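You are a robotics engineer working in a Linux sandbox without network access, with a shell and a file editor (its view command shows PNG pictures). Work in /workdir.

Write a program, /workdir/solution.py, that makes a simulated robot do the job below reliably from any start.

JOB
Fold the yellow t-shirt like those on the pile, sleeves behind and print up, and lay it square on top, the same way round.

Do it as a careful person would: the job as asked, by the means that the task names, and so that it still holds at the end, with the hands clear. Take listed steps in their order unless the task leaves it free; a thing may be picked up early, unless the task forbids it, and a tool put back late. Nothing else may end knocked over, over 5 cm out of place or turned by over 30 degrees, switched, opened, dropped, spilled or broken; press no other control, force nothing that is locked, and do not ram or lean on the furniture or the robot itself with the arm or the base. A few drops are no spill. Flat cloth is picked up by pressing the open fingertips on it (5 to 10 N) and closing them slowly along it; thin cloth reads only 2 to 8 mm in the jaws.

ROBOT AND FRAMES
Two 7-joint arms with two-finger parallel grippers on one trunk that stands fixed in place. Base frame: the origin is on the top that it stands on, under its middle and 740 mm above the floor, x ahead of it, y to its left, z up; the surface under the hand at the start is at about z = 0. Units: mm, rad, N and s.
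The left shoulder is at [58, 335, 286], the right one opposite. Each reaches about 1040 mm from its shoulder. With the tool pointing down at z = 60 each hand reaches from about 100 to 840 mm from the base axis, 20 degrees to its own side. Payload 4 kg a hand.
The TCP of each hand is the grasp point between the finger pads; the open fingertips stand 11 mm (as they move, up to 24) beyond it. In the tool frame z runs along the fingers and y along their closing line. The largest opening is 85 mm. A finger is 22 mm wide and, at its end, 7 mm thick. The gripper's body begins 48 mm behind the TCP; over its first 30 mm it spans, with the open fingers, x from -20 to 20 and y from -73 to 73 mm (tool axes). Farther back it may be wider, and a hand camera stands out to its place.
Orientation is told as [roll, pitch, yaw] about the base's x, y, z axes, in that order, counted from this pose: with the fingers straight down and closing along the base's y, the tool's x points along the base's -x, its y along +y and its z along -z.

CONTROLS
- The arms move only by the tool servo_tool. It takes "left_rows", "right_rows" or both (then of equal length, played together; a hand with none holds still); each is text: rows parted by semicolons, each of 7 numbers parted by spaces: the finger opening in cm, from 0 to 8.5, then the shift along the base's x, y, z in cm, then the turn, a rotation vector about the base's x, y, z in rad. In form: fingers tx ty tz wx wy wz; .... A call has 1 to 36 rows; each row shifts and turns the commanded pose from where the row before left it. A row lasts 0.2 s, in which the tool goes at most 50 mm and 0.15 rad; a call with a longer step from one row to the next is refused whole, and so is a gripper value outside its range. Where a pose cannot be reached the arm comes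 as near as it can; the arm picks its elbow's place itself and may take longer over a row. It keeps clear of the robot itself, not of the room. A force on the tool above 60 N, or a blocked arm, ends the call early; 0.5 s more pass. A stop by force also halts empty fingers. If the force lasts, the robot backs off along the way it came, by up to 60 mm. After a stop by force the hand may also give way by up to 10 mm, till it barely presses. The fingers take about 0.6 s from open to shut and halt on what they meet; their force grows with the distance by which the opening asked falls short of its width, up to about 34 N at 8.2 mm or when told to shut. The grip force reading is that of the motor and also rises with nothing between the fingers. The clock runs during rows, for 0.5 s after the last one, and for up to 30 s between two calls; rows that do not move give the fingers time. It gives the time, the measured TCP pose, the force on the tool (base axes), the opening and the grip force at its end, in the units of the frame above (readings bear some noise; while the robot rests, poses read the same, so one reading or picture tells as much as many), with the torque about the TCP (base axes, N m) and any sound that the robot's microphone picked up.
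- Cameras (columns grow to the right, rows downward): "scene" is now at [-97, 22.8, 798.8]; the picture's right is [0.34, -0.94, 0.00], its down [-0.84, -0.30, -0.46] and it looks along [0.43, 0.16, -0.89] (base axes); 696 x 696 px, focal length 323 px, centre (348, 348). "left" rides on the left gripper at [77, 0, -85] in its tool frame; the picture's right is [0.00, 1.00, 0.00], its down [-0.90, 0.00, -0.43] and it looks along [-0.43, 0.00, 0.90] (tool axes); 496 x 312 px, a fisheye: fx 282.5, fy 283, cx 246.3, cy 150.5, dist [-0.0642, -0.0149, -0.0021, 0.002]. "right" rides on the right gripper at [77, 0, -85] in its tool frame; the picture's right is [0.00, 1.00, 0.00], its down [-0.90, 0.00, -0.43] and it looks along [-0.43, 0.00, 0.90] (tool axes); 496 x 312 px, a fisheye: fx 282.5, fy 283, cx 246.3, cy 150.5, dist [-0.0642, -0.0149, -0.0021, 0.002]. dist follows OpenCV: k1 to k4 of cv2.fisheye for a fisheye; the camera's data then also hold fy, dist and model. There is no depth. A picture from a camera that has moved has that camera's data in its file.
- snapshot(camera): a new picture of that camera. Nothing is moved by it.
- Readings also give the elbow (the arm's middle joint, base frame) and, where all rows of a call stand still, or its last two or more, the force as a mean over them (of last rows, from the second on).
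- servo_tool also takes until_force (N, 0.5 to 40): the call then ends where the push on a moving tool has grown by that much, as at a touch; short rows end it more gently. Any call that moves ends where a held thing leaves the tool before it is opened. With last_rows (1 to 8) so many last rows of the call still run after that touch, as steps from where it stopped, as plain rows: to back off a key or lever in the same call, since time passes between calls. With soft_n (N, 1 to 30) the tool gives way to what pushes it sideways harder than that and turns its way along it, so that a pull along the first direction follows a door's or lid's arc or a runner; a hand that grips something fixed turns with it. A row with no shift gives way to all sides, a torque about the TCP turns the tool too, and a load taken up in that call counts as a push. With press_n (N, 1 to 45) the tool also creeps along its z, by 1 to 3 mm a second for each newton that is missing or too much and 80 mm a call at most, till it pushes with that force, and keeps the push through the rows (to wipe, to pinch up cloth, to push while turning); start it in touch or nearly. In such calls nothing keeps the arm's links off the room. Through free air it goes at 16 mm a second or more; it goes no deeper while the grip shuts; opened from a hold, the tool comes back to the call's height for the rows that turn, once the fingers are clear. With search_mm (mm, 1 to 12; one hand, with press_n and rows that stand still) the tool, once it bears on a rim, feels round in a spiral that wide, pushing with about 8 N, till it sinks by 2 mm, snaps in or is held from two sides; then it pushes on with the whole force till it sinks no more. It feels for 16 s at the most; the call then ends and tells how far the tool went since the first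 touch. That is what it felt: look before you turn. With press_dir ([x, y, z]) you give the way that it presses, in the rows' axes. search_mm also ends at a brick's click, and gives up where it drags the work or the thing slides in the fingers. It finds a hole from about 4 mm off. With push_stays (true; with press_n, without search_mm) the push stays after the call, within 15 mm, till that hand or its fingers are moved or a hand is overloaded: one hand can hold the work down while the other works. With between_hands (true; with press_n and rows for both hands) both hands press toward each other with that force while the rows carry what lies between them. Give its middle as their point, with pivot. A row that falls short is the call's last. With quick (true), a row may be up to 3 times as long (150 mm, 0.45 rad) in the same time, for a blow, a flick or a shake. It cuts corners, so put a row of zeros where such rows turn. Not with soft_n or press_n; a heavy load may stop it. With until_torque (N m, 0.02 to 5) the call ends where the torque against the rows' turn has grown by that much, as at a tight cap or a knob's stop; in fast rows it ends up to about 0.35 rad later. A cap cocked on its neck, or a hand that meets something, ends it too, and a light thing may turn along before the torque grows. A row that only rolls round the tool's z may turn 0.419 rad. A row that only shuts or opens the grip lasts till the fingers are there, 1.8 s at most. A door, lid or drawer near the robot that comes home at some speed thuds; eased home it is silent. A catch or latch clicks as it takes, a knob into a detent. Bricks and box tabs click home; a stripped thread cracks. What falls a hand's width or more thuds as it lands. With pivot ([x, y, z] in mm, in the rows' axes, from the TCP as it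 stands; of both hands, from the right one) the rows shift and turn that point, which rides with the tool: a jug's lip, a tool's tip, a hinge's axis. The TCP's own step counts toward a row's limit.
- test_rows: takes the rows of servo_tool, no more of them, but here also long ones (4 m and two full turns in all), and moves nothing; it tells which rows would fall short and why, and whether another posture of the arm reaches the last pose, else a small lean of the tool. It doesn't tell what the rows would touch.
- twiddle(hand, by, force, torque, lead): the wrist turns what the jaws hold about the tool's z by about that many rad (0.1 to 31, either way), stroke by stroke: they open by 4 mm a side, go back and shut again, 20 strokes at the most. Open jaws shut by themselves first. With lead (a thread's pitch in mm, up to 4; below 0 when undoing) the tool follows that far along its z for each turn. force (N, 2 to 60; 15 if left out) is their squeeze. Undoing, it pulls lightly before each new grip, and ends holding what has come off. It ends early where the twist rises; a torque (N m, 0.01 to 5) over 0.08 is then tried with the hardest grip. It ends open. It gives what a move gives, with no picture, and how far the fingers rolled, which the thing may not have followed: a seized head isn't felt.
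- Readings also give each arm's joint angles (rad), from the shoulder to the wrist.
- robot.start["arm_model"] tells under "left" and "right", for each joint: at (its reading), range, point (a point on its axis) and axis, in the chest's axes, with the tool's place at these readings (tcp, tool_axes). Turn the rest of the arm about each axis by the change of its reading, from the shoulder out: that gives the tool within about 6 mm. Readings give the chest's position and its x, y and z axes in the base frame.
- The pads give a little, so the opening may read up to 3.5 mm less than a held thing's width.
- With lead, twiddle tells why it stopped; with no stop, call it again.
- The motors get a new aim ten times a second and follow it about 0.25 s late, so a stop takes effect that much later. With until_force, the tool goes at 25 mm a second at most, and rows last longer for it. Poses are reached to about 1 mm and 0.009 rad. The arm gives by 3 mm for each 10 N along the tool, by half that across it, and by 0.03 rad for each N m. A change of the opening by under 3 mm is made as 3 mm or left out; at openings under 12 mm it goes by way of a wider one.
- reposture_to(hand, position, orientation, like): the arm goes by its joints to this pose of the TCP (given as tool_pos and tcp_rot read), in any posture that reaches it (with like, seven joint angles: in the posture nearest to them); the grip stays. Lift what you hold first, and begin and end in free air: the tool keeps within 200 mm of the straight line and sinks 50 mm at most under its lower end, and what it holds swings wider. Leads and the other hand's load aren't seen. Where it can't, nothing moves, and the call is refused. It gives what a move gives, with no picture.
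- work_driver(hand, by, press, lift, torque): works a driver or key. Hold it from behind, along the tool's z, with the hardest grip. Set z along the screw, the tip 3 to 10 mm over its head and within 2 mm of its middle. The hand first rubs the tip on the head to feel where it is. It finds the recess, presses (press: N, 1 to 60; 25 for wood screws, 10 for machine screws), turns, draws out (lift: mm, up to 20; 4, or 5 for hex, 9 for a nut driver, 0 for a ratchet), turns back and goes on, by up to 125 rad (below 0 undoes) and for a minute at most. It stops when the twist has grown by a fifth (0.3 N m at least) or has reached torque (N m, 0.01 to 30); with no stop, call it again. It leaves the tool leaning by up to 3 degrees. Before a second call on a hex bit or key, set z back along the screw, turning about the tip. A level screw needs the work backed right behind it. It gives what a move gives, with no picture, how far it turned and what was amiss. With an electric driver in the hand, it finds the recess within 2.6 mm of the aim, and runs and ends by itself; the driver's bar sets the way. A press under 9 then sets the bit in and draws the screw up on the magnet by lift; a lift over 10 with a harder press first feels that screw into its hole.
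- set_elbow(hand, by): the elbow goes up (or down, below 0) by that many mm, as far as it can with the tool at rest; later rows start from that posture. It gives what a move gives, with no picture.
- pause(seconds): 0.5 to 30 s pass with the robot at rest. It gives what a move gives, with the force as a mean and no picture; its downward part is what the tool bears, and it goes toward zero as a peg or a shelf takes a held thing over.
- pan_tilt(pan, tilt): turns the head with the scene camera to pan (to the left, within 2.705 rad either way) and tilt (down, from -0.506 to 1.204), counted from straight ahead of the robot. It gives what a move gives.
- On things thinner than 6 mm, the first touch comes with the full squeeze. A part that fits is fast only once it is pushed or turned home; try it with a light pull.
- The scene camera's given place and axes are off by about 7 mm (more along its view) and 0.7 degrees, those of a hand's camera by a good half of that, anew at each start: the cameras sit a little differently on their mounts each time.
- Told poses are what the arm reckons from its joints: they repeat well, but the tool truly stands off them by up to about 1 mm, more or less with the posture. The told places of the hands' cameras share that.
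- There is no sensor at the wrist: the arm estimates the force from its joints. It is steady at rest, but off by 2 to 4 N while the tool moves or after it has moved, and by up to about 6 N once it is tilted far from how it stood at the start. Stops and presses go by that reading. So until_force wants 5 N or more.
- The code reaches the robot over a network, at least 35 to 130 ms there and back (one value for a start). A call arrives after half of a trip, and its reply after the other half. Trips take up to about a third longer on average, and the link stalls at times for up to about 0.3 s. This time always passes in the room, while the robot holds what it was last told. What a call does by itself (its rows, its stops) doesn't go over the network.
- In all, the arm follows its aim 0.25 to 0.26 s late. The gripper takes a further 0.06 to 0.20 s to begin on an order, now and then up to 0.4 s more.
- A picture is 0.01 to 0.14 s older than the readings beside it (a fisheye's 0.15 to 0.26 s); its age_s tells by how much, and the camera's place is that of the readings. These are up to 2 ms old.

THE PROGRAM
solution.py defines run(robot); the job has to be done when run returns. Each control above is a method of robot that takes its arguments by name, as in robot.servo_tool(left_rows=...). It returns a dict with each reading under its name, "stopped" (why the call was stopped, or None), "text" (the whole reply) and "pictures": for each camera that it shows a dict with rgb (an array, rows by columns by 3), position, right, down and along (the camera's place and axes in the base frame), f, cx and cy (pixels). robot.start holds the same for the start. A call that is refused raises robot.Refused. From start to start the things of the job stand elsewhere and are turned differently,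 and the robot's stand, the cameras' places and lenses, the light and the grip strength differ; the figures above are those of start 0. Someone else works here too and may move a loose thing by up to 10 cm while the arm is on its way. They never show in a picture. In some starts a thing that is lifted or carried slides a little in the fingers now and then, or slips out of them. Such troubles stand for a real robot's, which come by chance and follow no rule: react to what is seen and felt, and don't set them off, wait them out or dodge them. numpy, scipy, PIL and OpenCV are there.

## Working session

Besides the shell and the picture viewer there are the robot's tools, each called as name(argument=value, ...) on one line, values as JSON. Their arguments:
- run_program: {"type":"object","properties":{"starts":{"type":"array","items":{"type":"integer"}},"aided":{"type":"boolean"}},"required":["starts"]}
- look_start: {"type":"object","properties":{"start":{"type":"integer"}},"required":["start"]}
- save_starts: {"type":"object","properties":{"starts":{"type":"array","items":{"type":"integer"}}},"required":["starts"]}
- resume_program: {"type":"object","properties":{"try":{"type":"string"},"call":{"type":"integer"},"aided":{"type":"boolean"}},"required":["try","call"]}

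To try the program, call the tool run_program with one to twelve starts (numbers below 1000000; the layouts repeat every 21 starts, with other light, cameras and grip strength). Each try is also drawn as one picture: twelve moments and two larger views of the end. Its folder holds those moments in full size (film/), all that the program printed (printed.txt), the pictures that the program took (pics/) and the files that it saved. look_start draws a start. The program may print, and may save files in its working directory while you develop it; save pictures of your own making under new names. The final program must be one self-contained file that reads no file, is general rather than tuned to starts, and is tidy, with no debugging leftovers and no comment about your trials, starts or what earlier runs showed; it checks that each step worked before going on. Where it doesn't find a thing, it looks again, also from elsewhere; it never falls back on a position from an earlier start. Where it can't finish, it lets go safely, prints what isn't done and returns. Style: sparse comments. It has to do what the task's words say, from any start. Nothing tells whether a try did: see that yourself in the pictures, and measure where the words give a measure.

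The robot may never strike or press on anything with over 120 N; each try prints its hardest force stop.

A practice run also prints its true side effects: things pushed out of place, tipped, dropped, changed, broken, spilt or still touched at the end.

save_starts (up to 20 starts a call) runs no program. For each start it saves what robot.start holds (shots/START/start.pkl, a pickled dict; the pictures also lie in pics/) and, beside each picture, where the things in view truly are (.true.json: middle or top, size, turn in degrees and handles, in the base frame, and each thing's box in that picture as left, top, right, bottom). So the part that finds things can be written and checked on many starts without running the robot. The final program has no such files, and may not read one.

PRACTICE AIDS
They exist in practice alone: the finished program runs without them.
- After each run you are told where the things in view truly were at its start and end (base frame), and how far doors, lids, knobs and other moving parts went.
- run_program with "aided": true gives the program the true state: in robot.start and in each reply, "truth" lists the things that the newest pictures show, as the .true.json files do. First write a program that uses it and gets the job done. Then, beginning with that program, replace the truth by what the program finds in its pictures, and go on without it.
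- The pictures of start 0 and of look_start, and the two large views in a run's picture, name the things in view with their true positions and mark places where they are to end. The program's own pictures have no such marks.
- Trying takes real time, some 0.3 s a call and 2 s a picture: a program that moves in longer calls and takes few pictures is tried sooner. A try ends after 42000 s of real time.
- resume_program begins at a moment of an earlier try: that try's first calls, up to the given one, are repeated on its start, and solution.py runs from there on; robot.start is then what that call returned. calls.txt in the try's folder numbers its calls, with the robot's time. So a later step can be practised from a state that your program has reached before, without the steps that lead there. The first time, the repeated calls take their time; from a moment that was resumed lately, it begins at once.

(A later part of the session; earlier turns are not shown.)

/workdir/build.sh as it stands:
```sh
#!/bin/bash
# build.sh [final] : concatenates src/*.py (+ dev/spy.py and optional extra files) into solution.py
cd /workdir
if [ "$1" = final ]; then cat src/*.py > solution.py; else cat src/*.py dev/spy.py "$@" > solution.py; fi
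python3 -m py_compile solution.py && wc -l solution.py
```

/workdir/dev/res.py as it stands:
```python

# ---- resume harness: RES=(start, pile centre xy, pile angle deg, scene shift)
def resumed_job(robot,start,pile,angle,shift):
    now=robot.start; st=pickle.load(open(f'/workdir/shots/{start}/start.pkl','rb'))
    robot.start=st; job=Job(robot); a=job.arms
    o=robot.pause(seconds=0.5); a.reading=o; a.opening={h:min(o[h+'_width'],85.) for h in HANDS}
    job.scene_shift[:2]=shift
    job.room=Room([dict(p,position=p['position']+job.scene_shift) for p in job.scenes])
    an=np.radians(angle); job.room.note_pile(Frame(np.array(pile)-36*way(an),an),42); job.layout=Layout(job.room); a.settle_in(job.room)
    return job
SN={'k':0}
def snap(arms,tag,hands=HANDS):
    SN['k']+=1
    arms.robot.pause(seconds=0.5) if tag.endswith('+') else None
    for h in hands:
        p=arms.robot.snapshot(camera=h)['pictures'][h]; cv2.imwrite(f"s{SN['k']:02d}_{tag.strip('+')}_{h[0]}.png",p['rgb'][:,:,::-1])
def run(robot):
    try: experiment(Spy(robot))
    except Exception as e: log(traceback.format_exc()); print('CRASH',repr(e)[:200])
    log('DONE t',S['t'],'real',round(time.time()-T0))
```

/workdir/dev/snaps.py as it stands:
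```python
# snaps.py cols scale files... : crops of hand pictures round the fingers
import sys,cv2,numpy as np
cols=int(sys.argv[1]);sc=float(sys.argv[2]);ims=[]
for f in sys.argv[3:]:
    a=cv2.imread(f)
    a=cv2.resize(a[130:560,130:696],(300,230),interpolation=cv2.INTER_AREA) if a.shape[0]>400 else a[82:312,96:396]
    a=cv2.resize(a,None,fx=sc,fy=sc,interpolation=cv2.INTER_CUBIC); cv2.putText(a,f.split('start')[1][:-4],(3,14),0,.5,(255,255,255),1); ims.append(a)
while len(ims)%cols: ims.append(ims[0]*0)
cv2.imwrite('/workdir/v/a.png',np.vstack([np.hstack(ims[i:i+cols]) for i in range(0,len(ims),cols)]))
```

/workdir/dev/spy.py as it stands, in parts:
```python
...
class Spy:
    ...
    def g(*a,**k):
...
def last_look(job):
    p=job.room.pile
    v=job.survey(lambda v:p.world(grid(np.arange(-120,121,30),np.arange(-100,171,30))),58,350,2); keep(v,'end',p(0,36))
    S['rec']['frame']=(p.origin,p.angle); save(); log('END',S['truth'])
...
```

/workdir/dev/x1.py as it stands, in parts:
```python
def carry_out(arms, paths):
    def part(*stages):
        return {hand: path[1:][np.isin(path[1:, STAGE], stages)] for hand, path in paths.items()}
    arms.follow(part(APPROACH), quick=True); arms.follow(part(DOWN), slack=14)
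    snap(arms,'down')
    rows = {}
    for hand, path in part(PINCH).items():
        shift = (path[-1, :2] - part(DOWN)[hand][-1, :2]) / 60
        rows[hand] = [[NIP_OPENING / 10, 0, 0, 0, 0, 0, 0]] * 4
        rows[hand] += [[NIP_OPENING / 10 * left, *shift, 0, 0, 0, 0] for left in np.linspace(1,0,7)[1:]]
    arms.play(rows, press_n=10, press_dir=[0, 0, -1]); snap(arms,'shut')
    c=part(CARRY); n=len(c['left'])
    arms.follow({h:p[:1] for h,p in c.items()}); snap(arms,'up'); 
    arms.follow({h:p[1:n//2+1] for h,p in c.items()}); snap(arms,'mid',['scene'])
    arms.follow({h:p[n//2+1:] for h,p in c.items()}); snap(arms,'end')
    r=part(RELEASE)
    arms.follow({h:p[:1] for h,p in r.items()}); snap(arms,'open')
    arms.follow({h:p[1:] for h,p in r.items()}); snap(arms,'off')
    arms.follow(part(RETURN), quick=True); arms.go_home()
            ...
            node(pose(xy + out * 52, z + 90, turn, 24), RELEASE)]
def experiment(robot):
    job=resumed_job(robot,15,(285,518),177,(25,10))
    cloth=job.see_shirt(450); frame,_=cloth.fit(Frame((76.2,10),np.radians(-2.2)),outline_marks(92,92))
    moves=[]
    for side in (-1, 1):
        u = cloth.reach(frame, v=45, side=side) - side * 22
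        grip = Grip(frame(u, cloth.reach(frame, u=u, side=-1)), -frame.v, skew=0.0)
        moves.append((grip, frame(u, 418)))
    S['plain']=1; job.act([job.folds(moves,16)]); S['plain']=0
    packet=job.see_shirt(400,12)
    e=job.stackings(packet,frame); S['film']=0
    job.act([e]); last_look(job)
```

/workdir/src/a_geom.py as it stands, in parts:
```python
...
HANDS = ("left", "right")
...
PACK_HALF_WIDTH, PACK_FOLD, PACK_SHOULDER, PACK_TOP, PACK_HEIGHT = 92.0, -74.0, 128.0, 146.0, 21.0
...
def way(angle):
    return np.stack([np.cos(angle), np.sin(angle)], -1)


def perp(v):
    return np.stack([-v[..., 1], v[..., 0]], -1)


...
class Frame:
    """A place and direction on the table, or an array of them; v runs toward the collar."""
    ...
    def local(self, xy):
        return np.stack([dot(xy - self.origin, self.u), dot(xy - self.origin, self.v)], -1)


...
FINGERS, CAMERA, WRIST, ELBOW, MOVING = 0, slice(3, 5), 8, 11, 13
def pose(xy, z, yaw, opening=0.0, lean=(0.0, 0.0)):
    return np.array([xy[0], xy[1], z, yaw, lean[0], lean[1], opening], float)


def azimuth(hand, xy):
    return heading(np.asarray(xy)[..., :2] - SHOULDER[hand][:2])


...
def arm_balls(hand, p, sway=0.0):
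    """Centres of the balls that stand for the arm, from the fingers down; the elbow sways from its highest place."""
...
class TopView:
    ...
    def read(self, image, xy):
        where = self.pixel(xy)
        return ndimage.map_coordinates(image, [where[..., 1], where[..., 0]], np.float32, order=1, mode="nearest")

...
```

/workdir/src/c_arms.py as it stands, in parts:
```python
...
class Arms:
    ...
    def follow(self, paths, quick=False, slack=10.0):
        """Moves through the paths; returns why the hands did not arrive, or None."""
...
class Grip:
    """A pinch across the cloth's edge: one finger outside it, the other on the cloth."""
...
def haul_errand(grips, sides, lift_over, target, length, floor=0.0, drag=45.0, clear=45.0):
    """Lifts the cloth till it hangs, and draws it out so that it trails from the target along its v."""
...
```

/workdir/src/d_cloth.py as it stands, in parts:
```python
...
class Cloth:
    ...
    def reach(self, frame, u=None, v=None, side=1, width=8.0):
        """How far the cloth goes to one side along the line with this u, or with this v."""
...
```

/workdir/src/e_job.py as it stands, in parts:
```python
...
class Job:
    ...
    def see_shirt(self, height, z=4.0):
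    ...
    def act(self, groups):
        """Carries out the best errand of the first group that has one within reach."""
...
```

View /workdir/v/a.png

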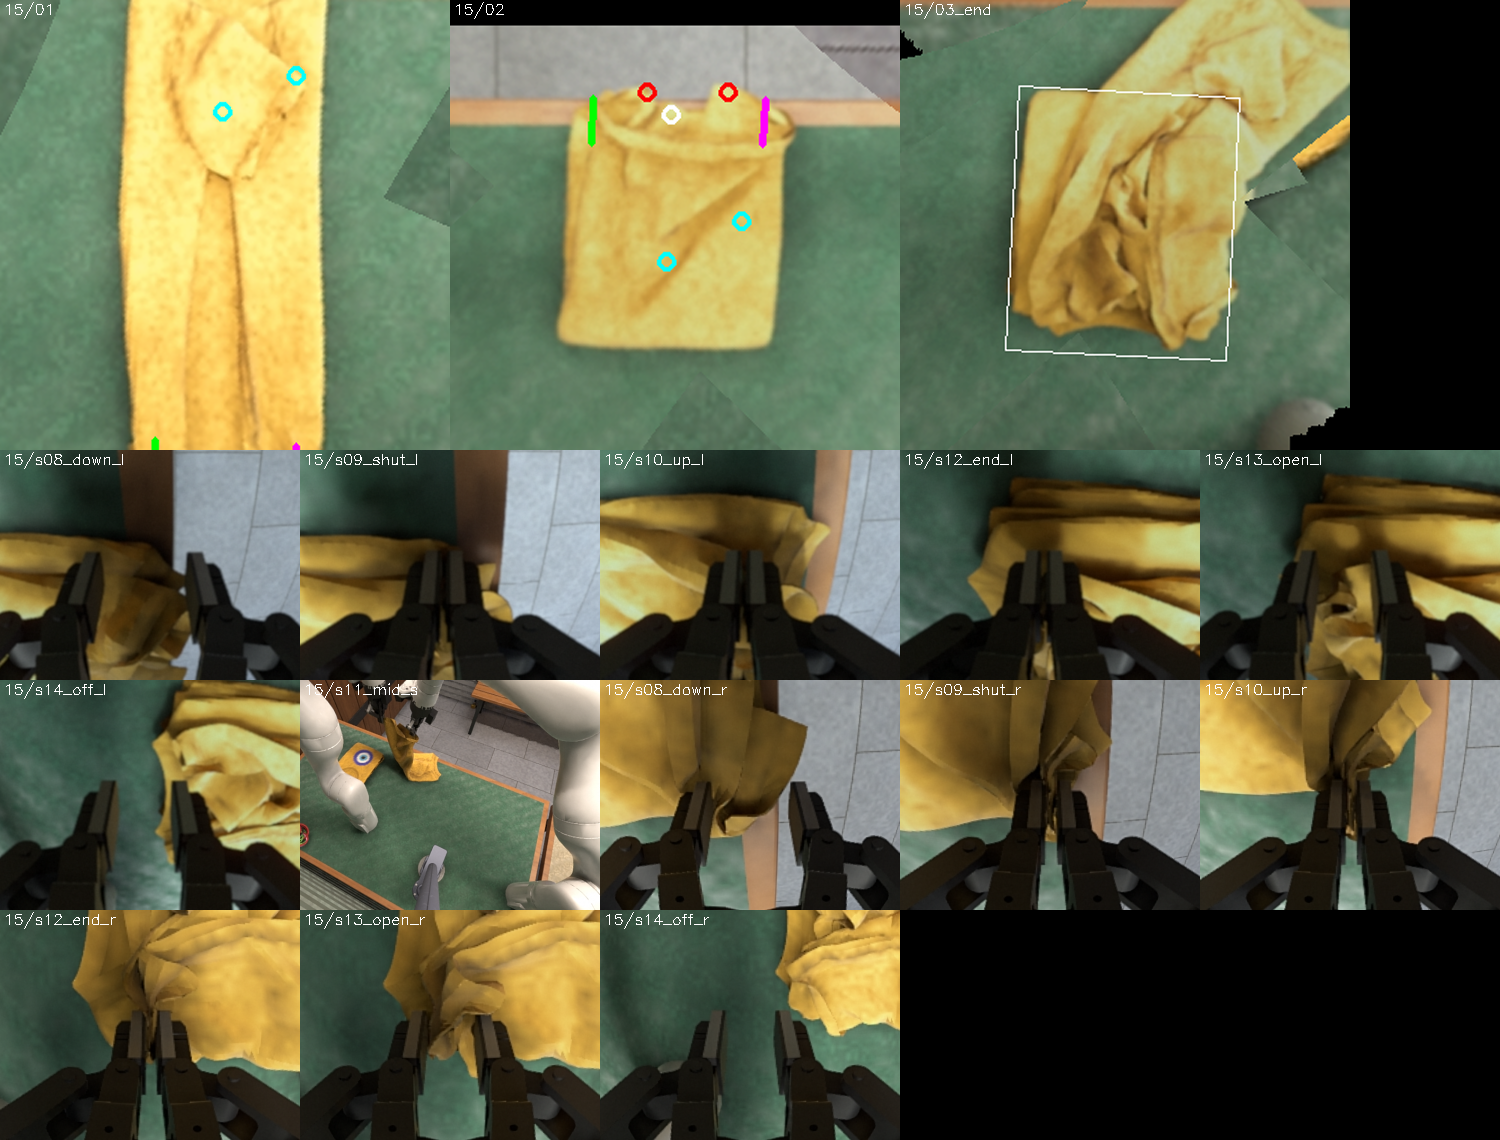

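```bash
cd /workdir
python3 - <<'E'
s=open('/workdir/dev/x1.py').read()
s=s[:s.index('def experiment')]
s=s.replace("""    arms.follow({h:p[1:n//2+1] for h,p in c.items()}); snap(arms,'mid',['scene'])
    arms.follow({h:p[n//2+1:] for h,p in c.items()}); snap(arms,'end')""","""    cut=[1,4,n-4,n-2,n]
    for a,b in zip(cut,cut[1:]):
        if b>a: arms.follow({h:p[a:b] for h,p in c.items()}); snap(arms,'mid',['scene'])
    snap(arms,'end')""")
s+='''
def by_fold(job,packet,frame,target,floor,drag,depth=28):
    edges = [np.median([packet.reach(frame, v=v, side=side) for v in (240, 260, 280)]) for side in (1, -1)]
    middle, half = np.mean(edges), (edges[0] - edges[1]) / 2 - 22
    grips = [Grip(frame(u, packet.reach(frame, u=u,side=-1)), -frame.v, depth, skew=0.0) for u in (middle + half, middle - half)]
    length=436-np.mean([frame.local(g.at)[1] for g in grips])+20
    errands=[]
    for hands in itertools.permutations(HANDS):
        held, sides = dict(zip(hands, grips)), dict(zip(hands, (-1, 1)))
        errands.append((0, haul_errand(held, sides, frame(middle, 400), target, length, floor, drag)))
    return errands
def experiment(robot):
    job=resumed_job(robot,15,(285,518),177,(25,10))
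    frame=Frame((78.8,11.2),np.radians(-2.8))
    packet=job.see_shirt(400,12); pile=job.room.pile
    job.act([by_fold(job,packet,frame,Frame(pile(0,PACK_FOLD+15),pile.angle),42,d) for d in (25,10)])
    last_look(job)
'''
open('/workdir/dev/x2.py','w').write(s)
E
./build.sh dev/res.py dev/x2.py
```

```text
1568 solution.py
```

resume_program(try="015_start15", call=162, aided=true)

```text
start 15: the program ran to its end; ended at 321 s after 40 calls; force stops 0; side effects: none; picture: runs/016_start15/film.png
truly, at the start (base frame, mm): yellow souvenir t-shirt middle [256.0, 249.0, 26.0], its own corners (two of the hem, then the upper outer ends) [[237.0, 252.0, 1.0], [282.0, 203.0, 1.0], [311.0, 172.0, 5.0], [176.0, 308.0, 1.0]], the middle of its top edge [280.0, 137.0, 1.0], 24% lying open; folded yellow t-shirt middle [288.0, 517.0, 31.0], turned 87.0 degrees; folded yellow t-shirt middle [289.0, 529.0, 10.0], turned 84.0 degrees
truly, at the end (base frame, mm): yellow souvenir t-shirt middle [304.0, 520.0, 56.0], its own corners (two of the hem, then the upper outer ends) [[204.0, 465.0, 47.0], [224.0, 626.0, 65.0], [265.0, 477.0, 68.0], [298.0, 533.0, 50.0]], the middle of its top edge [199.0, 527.0, 43.0], 27% lying open; folded yellow t-shirt middle [288.0, 517.0, 31.0], turned 87.0 degrees; folded yellow t-shirt middle [289.0, 529.0, 10.0], turned 84.0 degrees
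```

```bash
cd /workdir; cut -c1-190 runs/016_start15/log.txt | grep -v 'w85'; python3 dev/show.py -1.5 3 runs/016_start15/0*.pkl && cp v/a.png v/b.png; python3 dev/snaps.py 5 1.0 runs/016_start15/s*_l.png runs/016_start15/s*_s.png runs/016_start15/s*_r.png | head; cat > dev/join.py <<'E'
import cv2,numpy as np
a=cv2.imread('/workdir/v/a.png');b=cv2.imread('/workdir/v/b.png');w=max(a.shape[1],b.shape[1])
cv2.imwrite('/workdir/v/a.png',np.vstack([np.pad(x,((0,0),(0,w-x.shape[1]),(0,0))) for x in(b,a)]))
E
python3 dev/join.py
```

```text
SHIRT 01_shirt call 5 t=283.0 centre [414.2 -11. ] area 38 up False [[524, -56, 3], [524, 12, 14], [417, -67, 14], [383, -5, 19]] [506, -8, 2] 46.0
PLAN call 6 cpu 0.4 l [341.5  62.3] -> [383.4 580.6] maxlean 0.12 pinchlean [ 0.  -0.1] r [338.7 -73. ] -> [376.3 445.4] maxlean 0.56 pinchlean [0.  0.1] costs [1.2]
  [7] t=287.4 (192) 6q l:[322  62  92] y2.3 q7 -2.0 l[ 0.  -0.1] el9 w38.0 F2 r:[320 -72  91] y0.7 q7 0.6 l[0.  0.1] el70 w38.3 F2 
  [8] t=288.3 (196) 2 l:[323  63   9] y2.3 q7 -1.9 l[-0.  -0.1] el3 w38.0 F2 r:[319 -72   9] y0.7 q7 0.5 l[-0.   0.1] el65 w38.3 F3 
  [11] t=291.1 (233) 10p l:[341  61   8] y2.3 q7 -1.9 l[-0.  -0.1] el1 w8.2 F10 r:[338 -73   8] y0.8 q7 0.5 l[-0.   0.1] el69 w7.6 F9 
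  [14] t=293.0 (256) 2 l:[369  61  54] y2.2 q7 -1.9 l[-0.  -0.1] el9 w7.3 F1 r:[367 -75  56] y0.8 q7 0.6 l[-0.   0.1] el80 w6.9 F1 
  [17] t=295.1 (279) 6 l:[480  56 268] y2.1 q7 -1.9 l[-0.  -0.1] el17 w7.3 F1 r:[477 -79 268] y1.0 q7 0.9 l[-0.   0.1] el72 w6.9 F2 
  [19] t=299.4 (319) 15 l:[176 591 224] y0.3 q7 -0.4 l[-0.  0.] el14 w6.9 F2 r:[169 456 230] y0.1 q7 0.0 l[-0.1  0.5] el64 w6.3 F1 
  [21] t=302.1 (349) 4 l:[289 586 125] y0.7 q7 -0.0 l[ 0. -0.] el136 w7.3 F2 r:[281 450 129] y0.2 q7 0.1 l[-0.   0.5] el66 w6.3 F1 
  [23] t=303.4 (367) 3 l:[383 581  52] y0.8 q7 -0.1 l[-0.  0.] el160 w7.6 F4 r:[375 445  58] y0.3 q7 0.2 l[0.1 0.5] el63 w6.3 F3 
  [27] t=305.7 (403) 1 l:[390 580  51] y0.8 q7 -0.1 l[0. 0.] el157 w23.8 F1 r:[384 445  56] y0.3 q7 0.2 l[0.1 0.5] el61 w24.4 F3 
  [30] t=307.5 (422) 4 l:[435 578 140] y0.9 q7 -0.3 l[-0. -0.] el155 w23.8 F1 r:[428 443 148] y0.4 q7 0.2 l[0.2 0.5] el47 w24.4 F2 
  [34] repos left q3 0.91 -> 0.05 
  [36] t=315.8 (431) 4q l:[286 517 235] y0.0 q7 -0.0 l[0.2 0.2] el9 w84.8 F1 
  [38] t=318.6 (434) 4q l:[279 611 235] y-0.6 q7 0.6 l[0.2 0.2] el7 w84.8 F1 
  [40] t=321.2 (437) 4q l:[357 583 200] y-0.0 q7 0.1 l[-0. -0.] el14 w84.8 F1 
END {'name': 'yellow souvenir t-shirt', 'centre': [304.0, 520.0, 56.0], 'corners': [[214.0, 623.0, 53.0], [195.0, 440.0, 62.0], [404.0, 440.0, 58.0], [407.0, 590.0, 52.0]], 'top_z': 78.0, 'o
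DONE t 321.2 real 437
```

View /workdir/v/a.png

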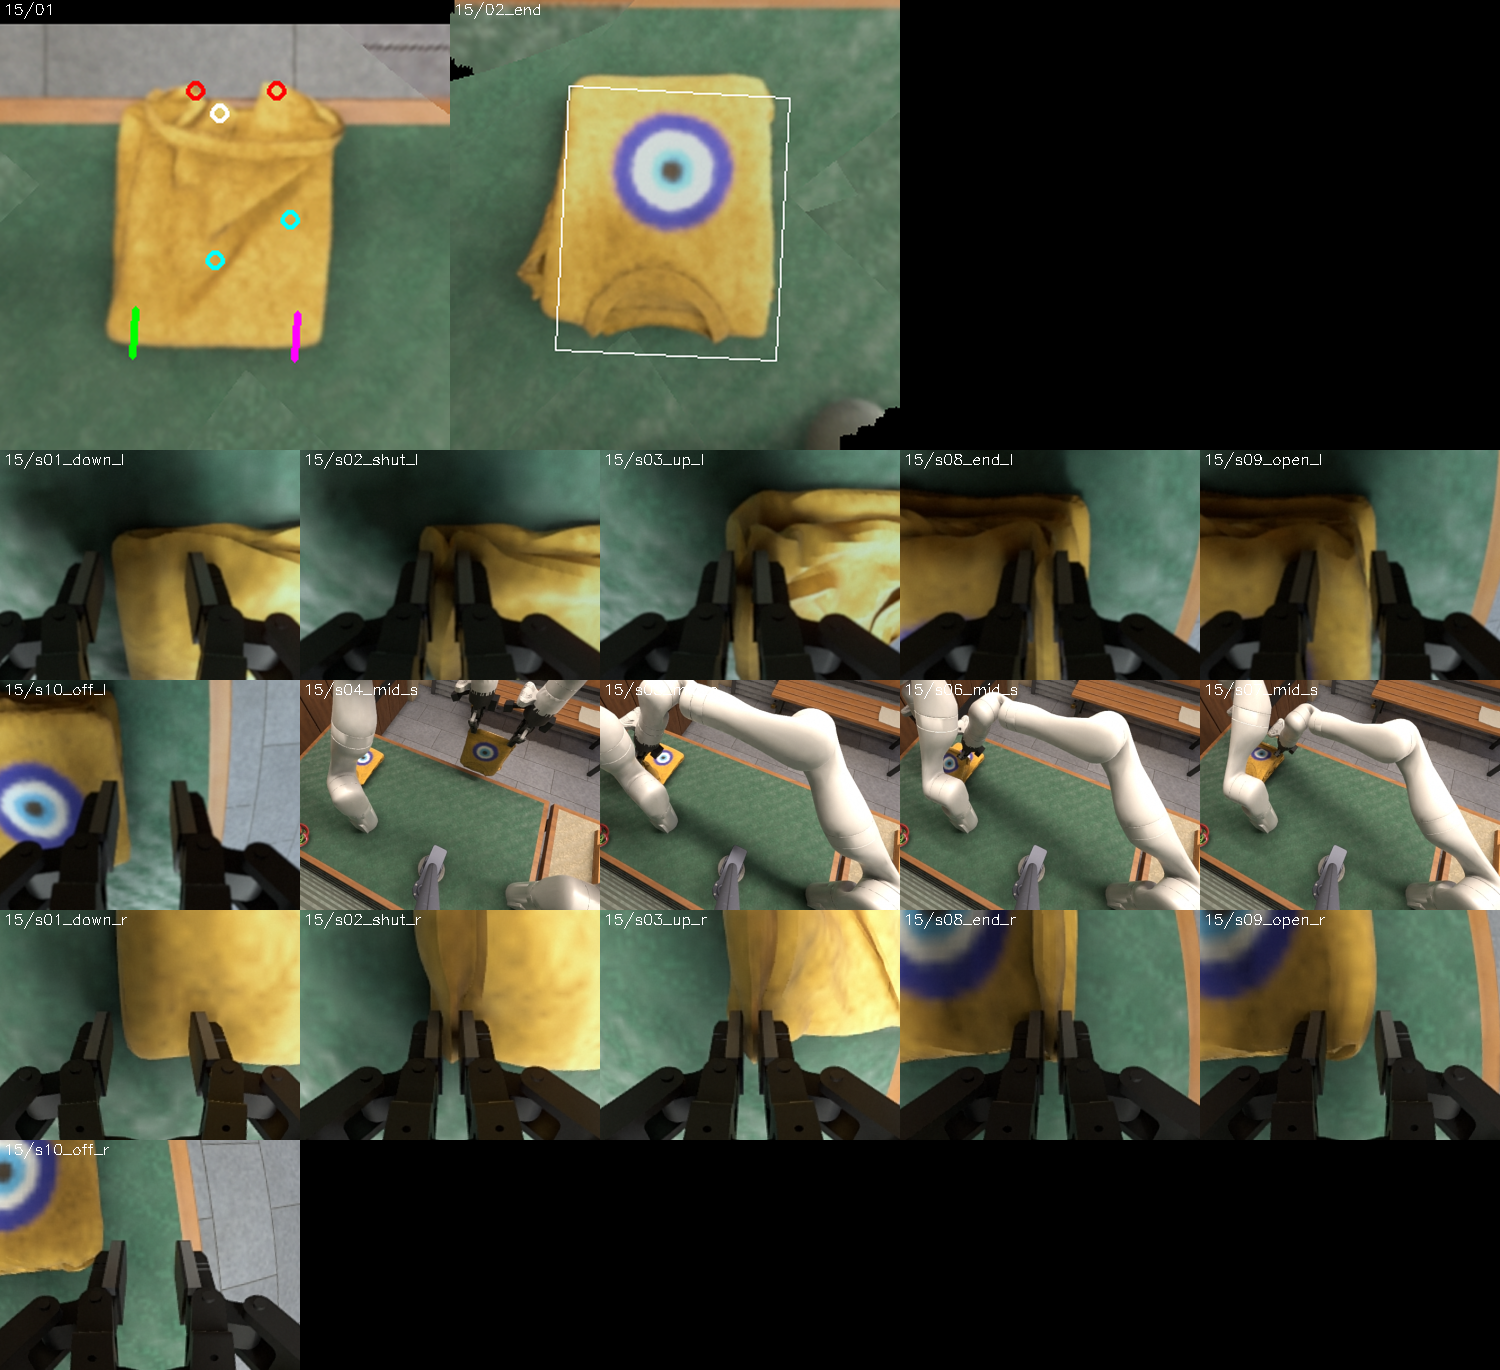

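```bash
cd /workdir
python3 - <<'E'
import json,glob,numpy as np
for s in range(20):
    t=json.load(open(glob.glob(f'/workdir/shots/{s}/pics/*scene*.true.json')[0])); t=t if isinstance(t,list) else t.get('things',t)
    p=[x for x in t if 'folded' in x['name']]; p=max(p,key=lambda x:x['centre'][2]); h=[x for x in t if 'souv' in x['name']][0]
    print(s,p['centre'][:2],'collar',(p['yaw']+90+180)%360-180,'n',len([x for x in t if 'folded' in x['name']]),'heap',h['centre'][:2],[ (x['name'][:8],x['centre'][:2]) for x in t if 'shirt' not in x['name']])
E
grep -B3 -A1 STOPPED runs/014_start3/log.txt | cut -c1-260 | head -12; grep ROOM runs/014_start3/log.txt; grep -B5 -A4 STOPPED runs/014_start12/log.txt | cut -c1-250 | head -24;  grep ROOM runs/014_start12/log.txt
```

```text
0 [257.0, 441.0] collar -171.0 n 2 heap [248.0, 100.0] []
1 [255.0, -113.0] collar -28.0 n 2 heap [273.0, 201.0] [('cord bra', [570.0, -110.0])]
2 [245.0, -82.0] collar 20.0 n 2 heap [298.0, 232.0] [('cord bra', [570.0, -110.0])]
3 [412.0, -424.0] collar 72.0 n 2 heap [179.0, -190.0] [('cord bra', [693.0, -169.0])]
4 [258.0, -252.0] collar 2.0 n 2 heap [229.0, 63.0] [('cord bra', [570.0, -310.0]), ('cord bra', [570.0, -470.0])]
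5 [302.0, 247.0] collar -171.0 n 2 heap [183.0, -29.0] []
6 [277.0, 283.0] collar -159.0 n 2 heap [186.0, -58.0] []
7 [249.0, -75.0] collar -18.0 n 2 heap [268.0, 259.0] [('cord bra', [570.0, -110.0]), ('cord bra', [570.0, -270.0])]
== t2 call 99 
LAY 6.2:[356.  92.]@-120 6.7:[376.  12.]@-135 6.7:[416.  52.]@-135
PLAN call 100 cpu 1.4 r [ 177.7 -286.8] -> [529.4  -8.1] maxlean 0.56 pinchlean [-0.5 -0.2] l [317.7  88.3] -> [182.6 192.1] maxlean 0.45 pinchlean [0. 0.] costs [2.1]
  [101] t=207.1 (1429) 8q l:[321  99 114] y-1.8 q7 1.2 l[0. 0.] el129 w38.4 F1 r:[ 217 -352  113] y0.4 q7 0.1 l[-0.3 -0. ] el30 w38.4 F2 STOPPED stopped in row 8 (left hand): the arm was blocked (upper arm on something outside); the commanded pose is now the m
!! carry_out Setback stopped in row 8 (left hand): the arm was blocked (upper arm on something outside); the commanded pose is now the measured one
--
== t2 call 108 
LAY 6.2:[356.  92.]@-120 6.7:[376.  12.]@-135 6.7:[416.  52.]@-135
PLAN call 109 cpu 1.4 r [ 178.1 -290.1] -> [530.1  -8.5] maxlean 0.56 pinchlean [-0.5 -0.2] l [317.3  87.2] -> [181.9 192.5] maxlean 0.45 pinchlean [0. 0.] costs [1.8]
  [110] t=221.2 (1464) 8q l:[322  97 117] y-1.7 q7 1.1 l[ 0. -0.] el130 w38.4 F1 r:[ 223 -362  116] y0.5 q7 0.2 l[-0.3 -0. ] el27 w38.4 F3 STOPPED stopped in row 8 (left hand): the arm was blocked (upper arm on something outside); the commanded pose is now the
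!! carry_out Setback stopped in row 8 (left hand): the arm was blocked (upper arm on something outside); the commanded pose is now the measured one
--
ROOM [298.4 244.7 869.7 405.9] [0 1 0 0] shift [  2.5 -10.    0. ] home [358.3  78.8] [ 358.3 -581.2] cpu 9.3
LAY 4.2:[ 262. -243.]@75 5.3:[ 282. -183.]@90 5.6:[ 302. -103.]@105
PLAN call 39 cpu 2.5 r [ 444.5 -278.7] -> [ 464.6 -296.1] maxlean 0.28 pinchlean [0. 0.] l [222.2  76.3] -> [  59.4 -189.9] maxlean 0.52 pinchlean [0. 0.] costs [8.7]
  [40] t=90.9 (746) 12q l:[212  92  90] y-1.6 q7 0.9 l[-0. -0.] el131 w38.0 F1 r:[ 452 -297   89] y0.3 q7 0.1 l[0. 0.] el49 w38.5 F2 
  [41] t=92.9 (759) 2 l:[212  94   7] y-1.6 q7 0.6 l[ 0. -0.] el106 w38.0 F1 r:[ 452 -296    7] y0.3 q7 0.1 l[0. 0.] el46 w38.5 F0 
  [42] t=95.2 (790) 6p l:[221  78   3] y-1.6 q7 0.6 l[0. 0.] el114 w1.6 F4 r:[ 445 -279    3] y0.3 q7 0.0 l[0. 0.] el43 w3.6 F7 
  [43] t=99.9 (855) 36 l:[164 154 385] y-1.0 q7 1.7 l[ 0. -0.] el199 w0.0 F2 r:[529 -32 383] y0.4 q7 0.3 l[0. 0.] el47 w3.6 F1 STOPPED stopped in row 21 (left hand): the held thing left the tool; the commanded pose is now the measured one
!! carry_out Setback stopped in row 21 (left hand): the held thing left the tool; the commanded pose is now the measured one
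  [44] t=103.3 (908) 10 l:[164 155 110] y-1.0 q7 2.0 l[-0. -0.] el180 w50.4 F1 r:[529 -32 110] y0.4 q7 0.1 l[0. 0.] el74 w50.4 F1 
  [45] t=107.4 (918) 12q l:[358 581 200] y0.0 q7 0.9 l[-0.  0.] el264 w85.3 F3 r:[ 434 -445  201] y-0.0 q7 -0.0 l[-0.  0.] el13 w85.3 F2 
  [46] repos left q3 -1.57 -> -0.35 
ROOM [714.4 154.1 442.1 487. ] [0 0 0 1] shift [5. 5. 0.] home [358.3 581.2] [ 432.6 -445.3] cpu 6.9Traceback (most recent call last):
  File "<stdin>", line 4, in <module>
ValueError: max() iterable argument is empty
```

```bash
cd /workdir && python3 - <<'E'
import json,glob,numpy as np
for s in range(8,20):
    T=[]
    for f in glob.glob(f'/workdir/shots/{s}/pics/*.true.json'):
        t=json.load(open(f)); T+=t if isinstance(t,list) else t.get('things',t)
    p=[x for x in T if 'folded' in x['name']]
    if not p: print(s,'none'); continue
    p=max(p,key=lambda x:x['centre'][2]); h=[x for x in T if 'souv' in x['name']][0]
    print(s,p['centre'],'collar',(p['yaw']+90+180)%360-180,'heap',h['centre'][:2],{tuple(x['centre'][:2]) for x in T if 'shirt' not in x['name']})
E
grep -h ROOM runs/014_start*/log.txt | cut -c1-60 | paste - <(ls -d runs/014_start* | sed 's/.*start//'); sed -n 1,200p dev/sim.py | cut -c1-220; cat dev/simall.sh
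```

```text
8 none
9 [255.0, -142.0, 31.0] collar -17.0 heap [283.0, 100.0] {(570.0, -210.0)}
10 [261.0, -272.0, 31.0] collar -6.0 heap [235.0, 62.0] {(570.0, -470.0), (570.0, -310.0)}
11 [221.0, -80.0, 31.0] collar 0.0 heap [294.0, 212.0] {(570.0, -110.0)}
12 [305.0, 405.0, 31.0] collar 179.0 heap [139.0, 125.0] set()
13 [264.0, -134.0, 31.0] collar -15.0 heap [278.0, 80.0] {(570.0, -210.0)}
14 [296.0, 380.0, 31.0] collar 165.0 heap [255.0, 95.0] set()
15 [288.0, 517.0, 31.0] collar 177.0 heap [256.0, 249.0] set()
16 [177.0, -148.0, 31.0] collar 2.0 heap [228.0, 211.0] {(520.0, -160.0)}
17 [286.0, 404.0, 31.0] collar -164.0 heap [257.0, 118.0] set()
18 [293.0, 411.0, 31.0] collar -180.0 heap [127.0, 113.0] set()
19 [242.0, -519.0, 31.0] collar -27.0 heap [283.0, -197.0] {(570.0, -510.0), (570.0, -670.0)}
ROOM [722.7 158.5 446.6 489.7] [0 0 0 1] shift [-10.   -2.5 	0
ROOM [814.9  38.  369.5 624.2] [0 1 0 0] shift [-20.  10.   	1
ROOM [714.4 154.1 442.1 487. ] [0 0 0 1] shift [5. 5. 0.] ho	12
ROOM [838. 148. 342. 500.] [0 0 0 1] shift [25. 10.  0.] hom	15
ROOM [764.8  89.  422.2 569.4] [0 1 0 0] shift [ 0.  -7.5  0	16
ROOM [386.  16. 762. 620.] [0 1 0 0] shift [ 12.5 -10.    0.	19
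ROOM [802.  36. 370. 612.] [0 1 0 0] shift [ 7.5 -7.5  0. ] 	2
ROOM [298.4 244.7 869.7 405.9] [0 1 0 0] shift [  2.5 -10.  	3
ROOM [590.  32. 562. 600.] [0 1 0 0] shift [10. -5.  0.] hom	4
ROOM [574. 200. 590. 444.] [0 0 0 1] shift [7.5 5.  0. ] hom	5
ROOM [806.  40. 374. 612.] [0 1 0 0] shift [ 2.5 -7.5  0. ] 	7
ROOM [718.  36. 466. 632.] [0 1 0 0] shift [-10.  25.   0.] 	9
# offline mock: python3 dev/sim.py START [faceup]
import sys,os,pickle,json,copy,runpy,numpy as np,cv2
from scipy.spatial.transform import Rotation as Rot
n=int(sys.argv[1]); os.makedirs(f'/tmp/m_start{n}',exist_ok=True); os.chdir(f'/tmp/m_start{n}'); os.system('rm -f *.pkl')
M=runpy.run_path('/workdir/solution.py'); globals().update({k:v for k,v in M.items() if not k.startswith('__') and k!='n'})
PILES={8:(70,-565,-100),19:(242,-519,-90)}
def fill(poly):
    poly=np.array(poly,float); g=grid(np.arange(-300,300,2.),np.arange(-60,520,2.)); m=np.zeros((600,640),'u1'); cv2.fillPoly(m,[(poly+(320,70)).astype('i4')],1)
    return g[m[(g[:,1]+70).astype(int),(g[:,0]+320).astype(int)]>0]
class Mock:
    class Refused(Exception): pass
    def __init__(s,n):
        s.start=pickle.load(open(f'/workdir/shots/{n%21}/start.pkl','rb')); T=json.load(open(f'/workdir/shots/{n%21}/pics/000_scene.true.json'))['things']
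        s.s={k:copy.deepcopy(v) for k,v in s.start.items() if k not in('pictures','arm_model')}; s.s['text']=''
        s.a=Arms(s); s.room=Room([s.a.picture('scene',s.start)]); s.a.reading=s.s
        P=[t for t in T if 'folded' in t['name']]; x,y,yaw=PILES[n%21] if n%21 in PILES else (*max(P,key=lambda t:t['centre'][2])['centre'][:2],max(P,key=lambda t:t['centre'][2])['yaw'])
        f=Frame((x,y),np.radians(yaw+90)); s.pile=Frame(f(0,-36),f.angle)
        t=[t for t in T if 'souvenir' in t['name']][0]; c=np.array(t['centre'][:2]); s.pts=fill(np.array(t['corners'])[:,:2]-c+(0,200))+c-(0,200); s.state='heap'; s.up=n>=21; s.printat=None; s.held={}; s.ymax=0
    def paint(s):
        v=TopView((-600,-1100),(1100,1100),0,2); im=np.full(v.rgb.shape,(130,128,128),'u1')
        for k in range(4):
            if k%2 and not s.room.open[k]: im[s.room.beyond_edge(v.xy)[...,k]>0]=(90,102,90)
        b=s.room.beyond_edge(v.xy).max(-1); im[b<22]=(160,100,55); im[b<0]=(70,95,72)
        def eye(im,c):
            for r,col in((46,(70,60,170)),(34,(230,230,230)),(20,(90,160,210)),(8,(40,40,40))): cv2.circle(im,tuple(v.pixel(c).round().astype(int)),r//2,col,-1)
        m=np.zeros(im.shape[:2],'u1'); p=v.pixel(s.pts).round().astype(int); m[p[:,1],p[:,0]]=1; m=cv2.morphologyEx(m,cv2.MORPH_CLOSE,np.ones((3,3)))>0
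        top=np.zeros_like(im); top[v.polygon(s.pile.world([(-92,-74),(92,-74),(92,128),(50,146),(0,130),(-50,146),(-92,128)]))]=(215,160,60); eye(top,s.pile.origin)
        L=top if s.state=='done' else im; L[m]=(215,160,60)
        if s.printat is not None: eye(L,s.printat)
        return v,im,top
    def snapshot(s,camera):
        if camera=='scene': c=dict(s.start['pictures']['scene'])
        else:
            p=s.a.pose(camera); ax=np.array(tool_axes(p)); m=s.a.mount[camera]; c=dict(m,position=p[:3]+m['position']@ax,**{k:m[k]@ax for k in('right','down','along')})
        H,W=c['rgb'].shape[:2]; X,Y=np.meshgrid((np.arange(W)-c['cx'])/c['f'],(np.arange(H)-c['cy'])/c.get('fy',c['f'])); r=np.hypot(X,Y)+1e-9
        if camera=='scene': a=np.arctan(r)
        else: t=np.linspace(0,1.4,200); a=np.interp(r,t*(1+sum(k*t**(2*i+2) for i,k in enumerate(c['dist']))),t)
        d=(np.sin(a)*X/r)[...,None]*c['right']+(np.sin(a)*Y/r)[...,None]*c['down']+np.cos(a)[...,None]*c['along']
        v,im,top=s.paint(); out=None
        for z,L in((3,im),(42,top)):
            px=v.pixel(np.array(c['position'][:2])+d[...,:2]*((z-c['position'][2])/np.minimum(d[...,2],-1e-3))[...,None]).astype('f4'); o=cv2.remap(L,px[...,0],px[...,1],cv2.INTER_NEAREST)
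            out=o if out is None else np.where(o.any(-1,keepdims=True),o,out)
        c['rgb']=cv2.GaussianBlur(out,(0,0),.7); return dict(s.s,pictures={camera:c})
    def test_rows(s,**k):
        for h in HANDS:
            if h+'_rows' in k:
                R=np.array([[float(x) for x in r.split()] for r in k[h+'_rows'].split(';')]); assert len(R)<=36
                if norm(R[:,1:4]).sum()>400 or norm(R[:,4:]).sum()>12.5: log('  test too long'); raise s.Refused()
        return dict(text='every row is in reach')
    def ik(s,h,q):
        C=s.a.chains[h]; pos=np.array(s.s[h+'_tool_pos']); goal=(Rot.from_euler('xyz',s.s[h+'_tcp_rot']).as_matrix()@np.diag([-1,1,-1.])).T
        for k in range(8):
            P,X,T=C.place(q); m=np.r_[(pos-P[-1])/1000,np.cross(T,goal).sum(0)/2]*(1/(5-k) if k<5 else 1); J=np.c_[np.cross(X,P[-1]-P[:-1])/1000,X]
            q=q+J@np.linalg.solve(J.T@J+1e-4*np.eye(6),m)
        s.s[h+'_joint angles']=list(q); s.s[h+'_elbow']=C.place(q)[0][3]; return q
    def reposture_to(s,hand,position,orientation,like):
        s.ik(hand,np.array(like)); s.s['time']+=1.6; return copy.deepcopy(s.s)
    def let(s):
        a={h:p for h,p in s.held.items()}; b={h:s.a.pose(h)[:2] for h in a}; A=np.array(list(a.values())); B=np.array(list(b.values())); t=unit(s.travel); s.held={}
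        f=Frame(B.mean(0),heading(-t))
        if len(A)==2: f=Frame(B.mean(0),heading(perp(B[0]-B[1])*np.sign(dot(perp(B[0]-B[1]),-t))))
        if s.zmax<200:
            d=unit((A-B).mean(0)); mid=(A+B).mean((0))/2; k=(s.pts-mid)@d; s.pts=s.pts-2*np.maximum(k,0)[:,None]*d; s.state='folded'
        elif len(A)==1: s.pts=f.world(fill([(20,-26),(35,80),(100,280),(40,380),(25,430),(-25,430),(-90,300),(-25,-26)])); s.state='strip'; s.printat=None
        else:
            c=s.pts.mean(0); v=perp(A[0]-A[1]); g=Frame(A.mean(0),heading(v*np.sign(dot(v,c-A.mean(0))))); flip=np.sign(g.local(A[0])[0])!=np.sign(f.local(B[0])[0])
            if s.state=='strip': s.pts=f.world(fill([(230,-20),(230,40),(158,60),(155,320),(-155,320),(-158,60),(-230,40),(-230,-20)])); s.state='sleeves'; s.printat=f(0,60) if s.up else None
            elif s.state in('sleeves','flat'): s.up^=bool(flip); s.pts=f.world(fill(OUTLINE)-(0,28)); s.state='flat'; s.printat=f(0,267) if s.up else None
            else: s.pts=f.world(g.local(s.pts)*(-1 if flip else 1,1)); s.state='done' if flip else 'folded'; s.printat=f(0,100) if flip else None
    def servo_tool(s,**k):
        rows={h:[[float(x) for x in r.split()] for r in k[h+'_rows'].split(';')] for h in HANDS if h+'_rows' in k}; N={len(r) for r in rows.values()}; assert len(N)==1 and max(N)<=36
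        for i in range(max(N)):
            if s.held and any(rows[h][i][0]>0 for h in s.held if h in rows): s.let()
            for h in rows:
                r=rows[h][i]; q=3 if k.get('quick') else 1
                assert 0<=r[0]<=8.5 and norm(r[1:4])<=5*q and norm(r[4:])<=.15*q,r
                p0=s.a.pose(h); s.s[h+'_tool_pos']=list(np.array(s.s[h+'_tool_pos'])+np.array(r[1:4])*10)
                s.s[h+'_tcp_rot']=list((Rot.from_rotvec(r[4:])*Rot.from_euler('xyz',s.s[h+'_tcp_rot'])).as_euler('xyz'))
                p=s.a.pose(h); q=s.ik(h,s.a.joints(h)); bl=s.a.balls(h)
                w=s.room.intrusion(bl); j=joint_cost(h,p,bl)+99*((q<s.a.chains[h].limits[:,0])|(q>s.a.chains[h].limits[:,1])).any(); cl=clash_cost(bl,s.a.balls(OTHER[h]),BALL_RADII)
                if w>15 or j>9 or cl>9: log(f'  ROWWARN {h} wall {w:.0f} joint {j:.0f} clash {cl:.0f}',p)
                if r[0]==0 and h not in s.held and norm(s.pts-p[:2]).min()<10 and p[2]<70: s.held[h]=p[:2]; s.zmax=0
                if h in s.held: s.zmax=max(s.zmax,p[2]); s.travel=p[:2]-p0[:2]
                s.s[h+'_width']=4. if h in s.held else r[0]*10
        s.s['time']=round(s.s['time']+.2*max(N)+.5,2); return copy.deepcopy(s.s)
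M['run'](Mock(n))
#!/bin/bash
cd /workdir; export OMP_NUM_THREADS=1 OPENBLAS_NUM_THREADS=1
echo "$@" | tr ' ' '\n' | xargs -P2 -n1 python3 dev/sim.py
python3 dev/sum.py m "$@"
```

look_start(start=8)

```text
time: 0.0
left_tool_pos: [454.6, -68.7, 364.9]
left_tcp_rot: [0.0, 0.0, 0.0]
left_wrist_force: [0.0, 0.0, 0.0]
left_torque: [0.0, 0.0, 0.0]
left_width: 85.2
left_gripper_force: 0.1
left_joint angles: [0.901, 0.639, 0.286, 0.78, -0.171, 1.74, 2.445]
left_elbow: [221.0, 136.0, 623.0]
right_tool_pos: [455.2, -626.8, 280.7]
right_tcp_rot: [0.0, 0.0, 0.0]
right_wrist_force: [0.0, 0.0, 0.0]
right_torque: [0.0, 0.0, 0.0]
right_width: 85.2
right_gripper_force: 0.0
right_joint angles: [-0.382, 0.476, 0.431, 1.351, -0.197, 1.356, -2.33]
right_elbow: [238.9, -408.0, 658.0]
chest position: [0.2, 0.1, 285.8]
chest axes: [[1.0, -0.0002, 0.0], [0.0002, 1.0, 0.0], [0.0, 0.0, 1.0]]
head pan, tilt: [-0.853, 1.045]
pictures: runs/017_start8/pics/000_scene.png, runs/017_start8/pics/000_right.png, runs/017_start8/pics/000_left.png
```

View /workdir/runs/017_start8/pics/000_scene.png

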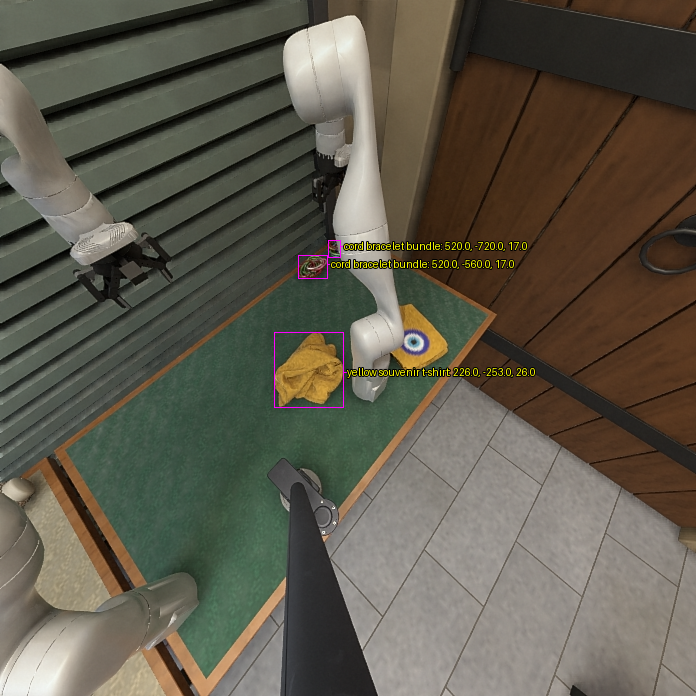

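View /workdir/runs/014_start3/pics/000_scene.png

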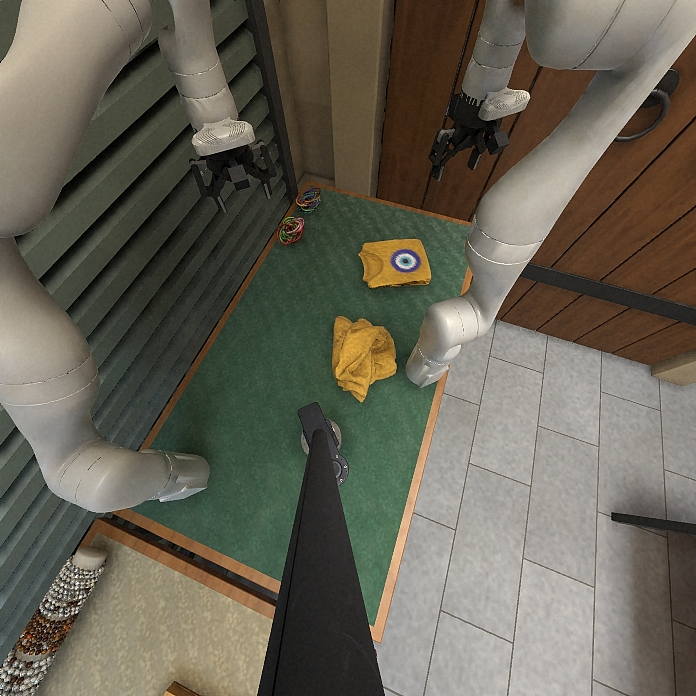

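```bash
cd /workdir && python3 - <<'E'
import cv2,numpy as np
a=cv2.imread('runs/016_start15/s04_mid_s.png')[170:330,400:560]; b=cv2.imread('runs/016_start15/s07_mid_s.png')[210:370,180:340]
import glob; f=sorted(glob.glob('runs/016_start15/pics/*left.png'))[-1]; c=cv2.imread(f)
cv2.imwrite('v/a.png',np.hstack([cv2.resize(x,(400,400),interpolation=cv2.INTER_CUBIC) for x in(a,b)]+[cv2.resize(c,(636,400))]))
E
grep -h -B1 'left the tool' runs/014_start*/log.txt | grep ' 6p ' | cut -c1-170; grep -h 'near the other' runs/014_start*/log.txt | grep -v '!!' | cut -c1-230; cat runs/01[24]_start*/log.txt | grep ' 6p ' | grep -o ' w[0-9.]*' | sort | uniq -c | tr '\n' ' '
cat > /tmp/t.py <<'E'
exec(open('/workdir/src/a_geom.py').read())
p=pose((321,99),114,azimuth('left',(321,99))-1.8); b=arm_balls('left',p); n=way(np.radians(45)); s=perp(way(azimuth('left',(321,99))))
print(b[ELBOW],b[ELBOW,:2]@n,(b[ELBOW,:2]+129*s)@n)
E
python3 /tmp/t.py
```

```text
  [42] t=95.2 (790) 6p l:[221  78   3] y-1.6 q7 0.6 l[0. 0.] el114 w1.6 F4 r:[ 445 -279    3] y0.3 q7 0.0 l[0. 0.] el43 w3.6 F7 
  [166] t=369.7 (2325) 6p l:[369 429   8] y-0.7 q7 0.9 l[ 0.2 -0.1] el79 w2.0 F4 r:[528 379  10] y-1.1 q7 -1.2 l[0.4 0.4] el1 w1.2 F2 
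  [153] t=402.9 (1931) 6p l:[254 440   4] y0.7 q7 -0.3 l[-0.1 -0.1] el12 w1.2 F2 r:[146 193   3] y-0.2 q7 -0.8 l[0.  0.1] el124 w2.0 F4 
  [49] t=137.7 (1009) 36 l:[294 672 459] y-0.4 q7 -0.3 l[0.1 0.4] el174 w2.0 F2 r:[ 67 506 459] y-0.9 q7 -0.8 l[-0.5  0.9] el50 w2.0 F2 STOPPED stopped in row 22 (left hand): the arm was blocked (arm near the other arm); the comma
  [106] t=290.8 (1535) 3 l:[153 215 105] y2.3 q7 -2.7 l[-0.1  0.4] el29 w37.4 F3 r:[253 415 107] y0.0 q7 -0.8 l[0.1 0.6] el312 w37.8 F1 STOPPED stopped in row 1 (left hand): the arm was blocked (arm near the other arm); the comman
     17  w0.0       1  w0.7       1  w0.8       4  w1.2       1  w1.4       1  w1.5       7  w1.6       3  w1.7      36  w2.0       3  w2.1       1  w2.2      19  w2.3      20  w2.4      14  w2.5       4  w2.6      16  w2.7      13  w2.8      10  w2.9      21  w3.1      17  w3.2       4  w3.3       3  w3.5      25  w3.6       2  w3.9       6  w4.0       6  w4.3       5  w4.4       1  w4.5       2  w4.8       1  w5.0       1  w5.2       4  w5.3       1  w5.6       1  w6.5       1  w7.2       1  w7.3 [165.01384064 237.05671576 682.95672181] 284.30681694255753 413.0676709877585
```

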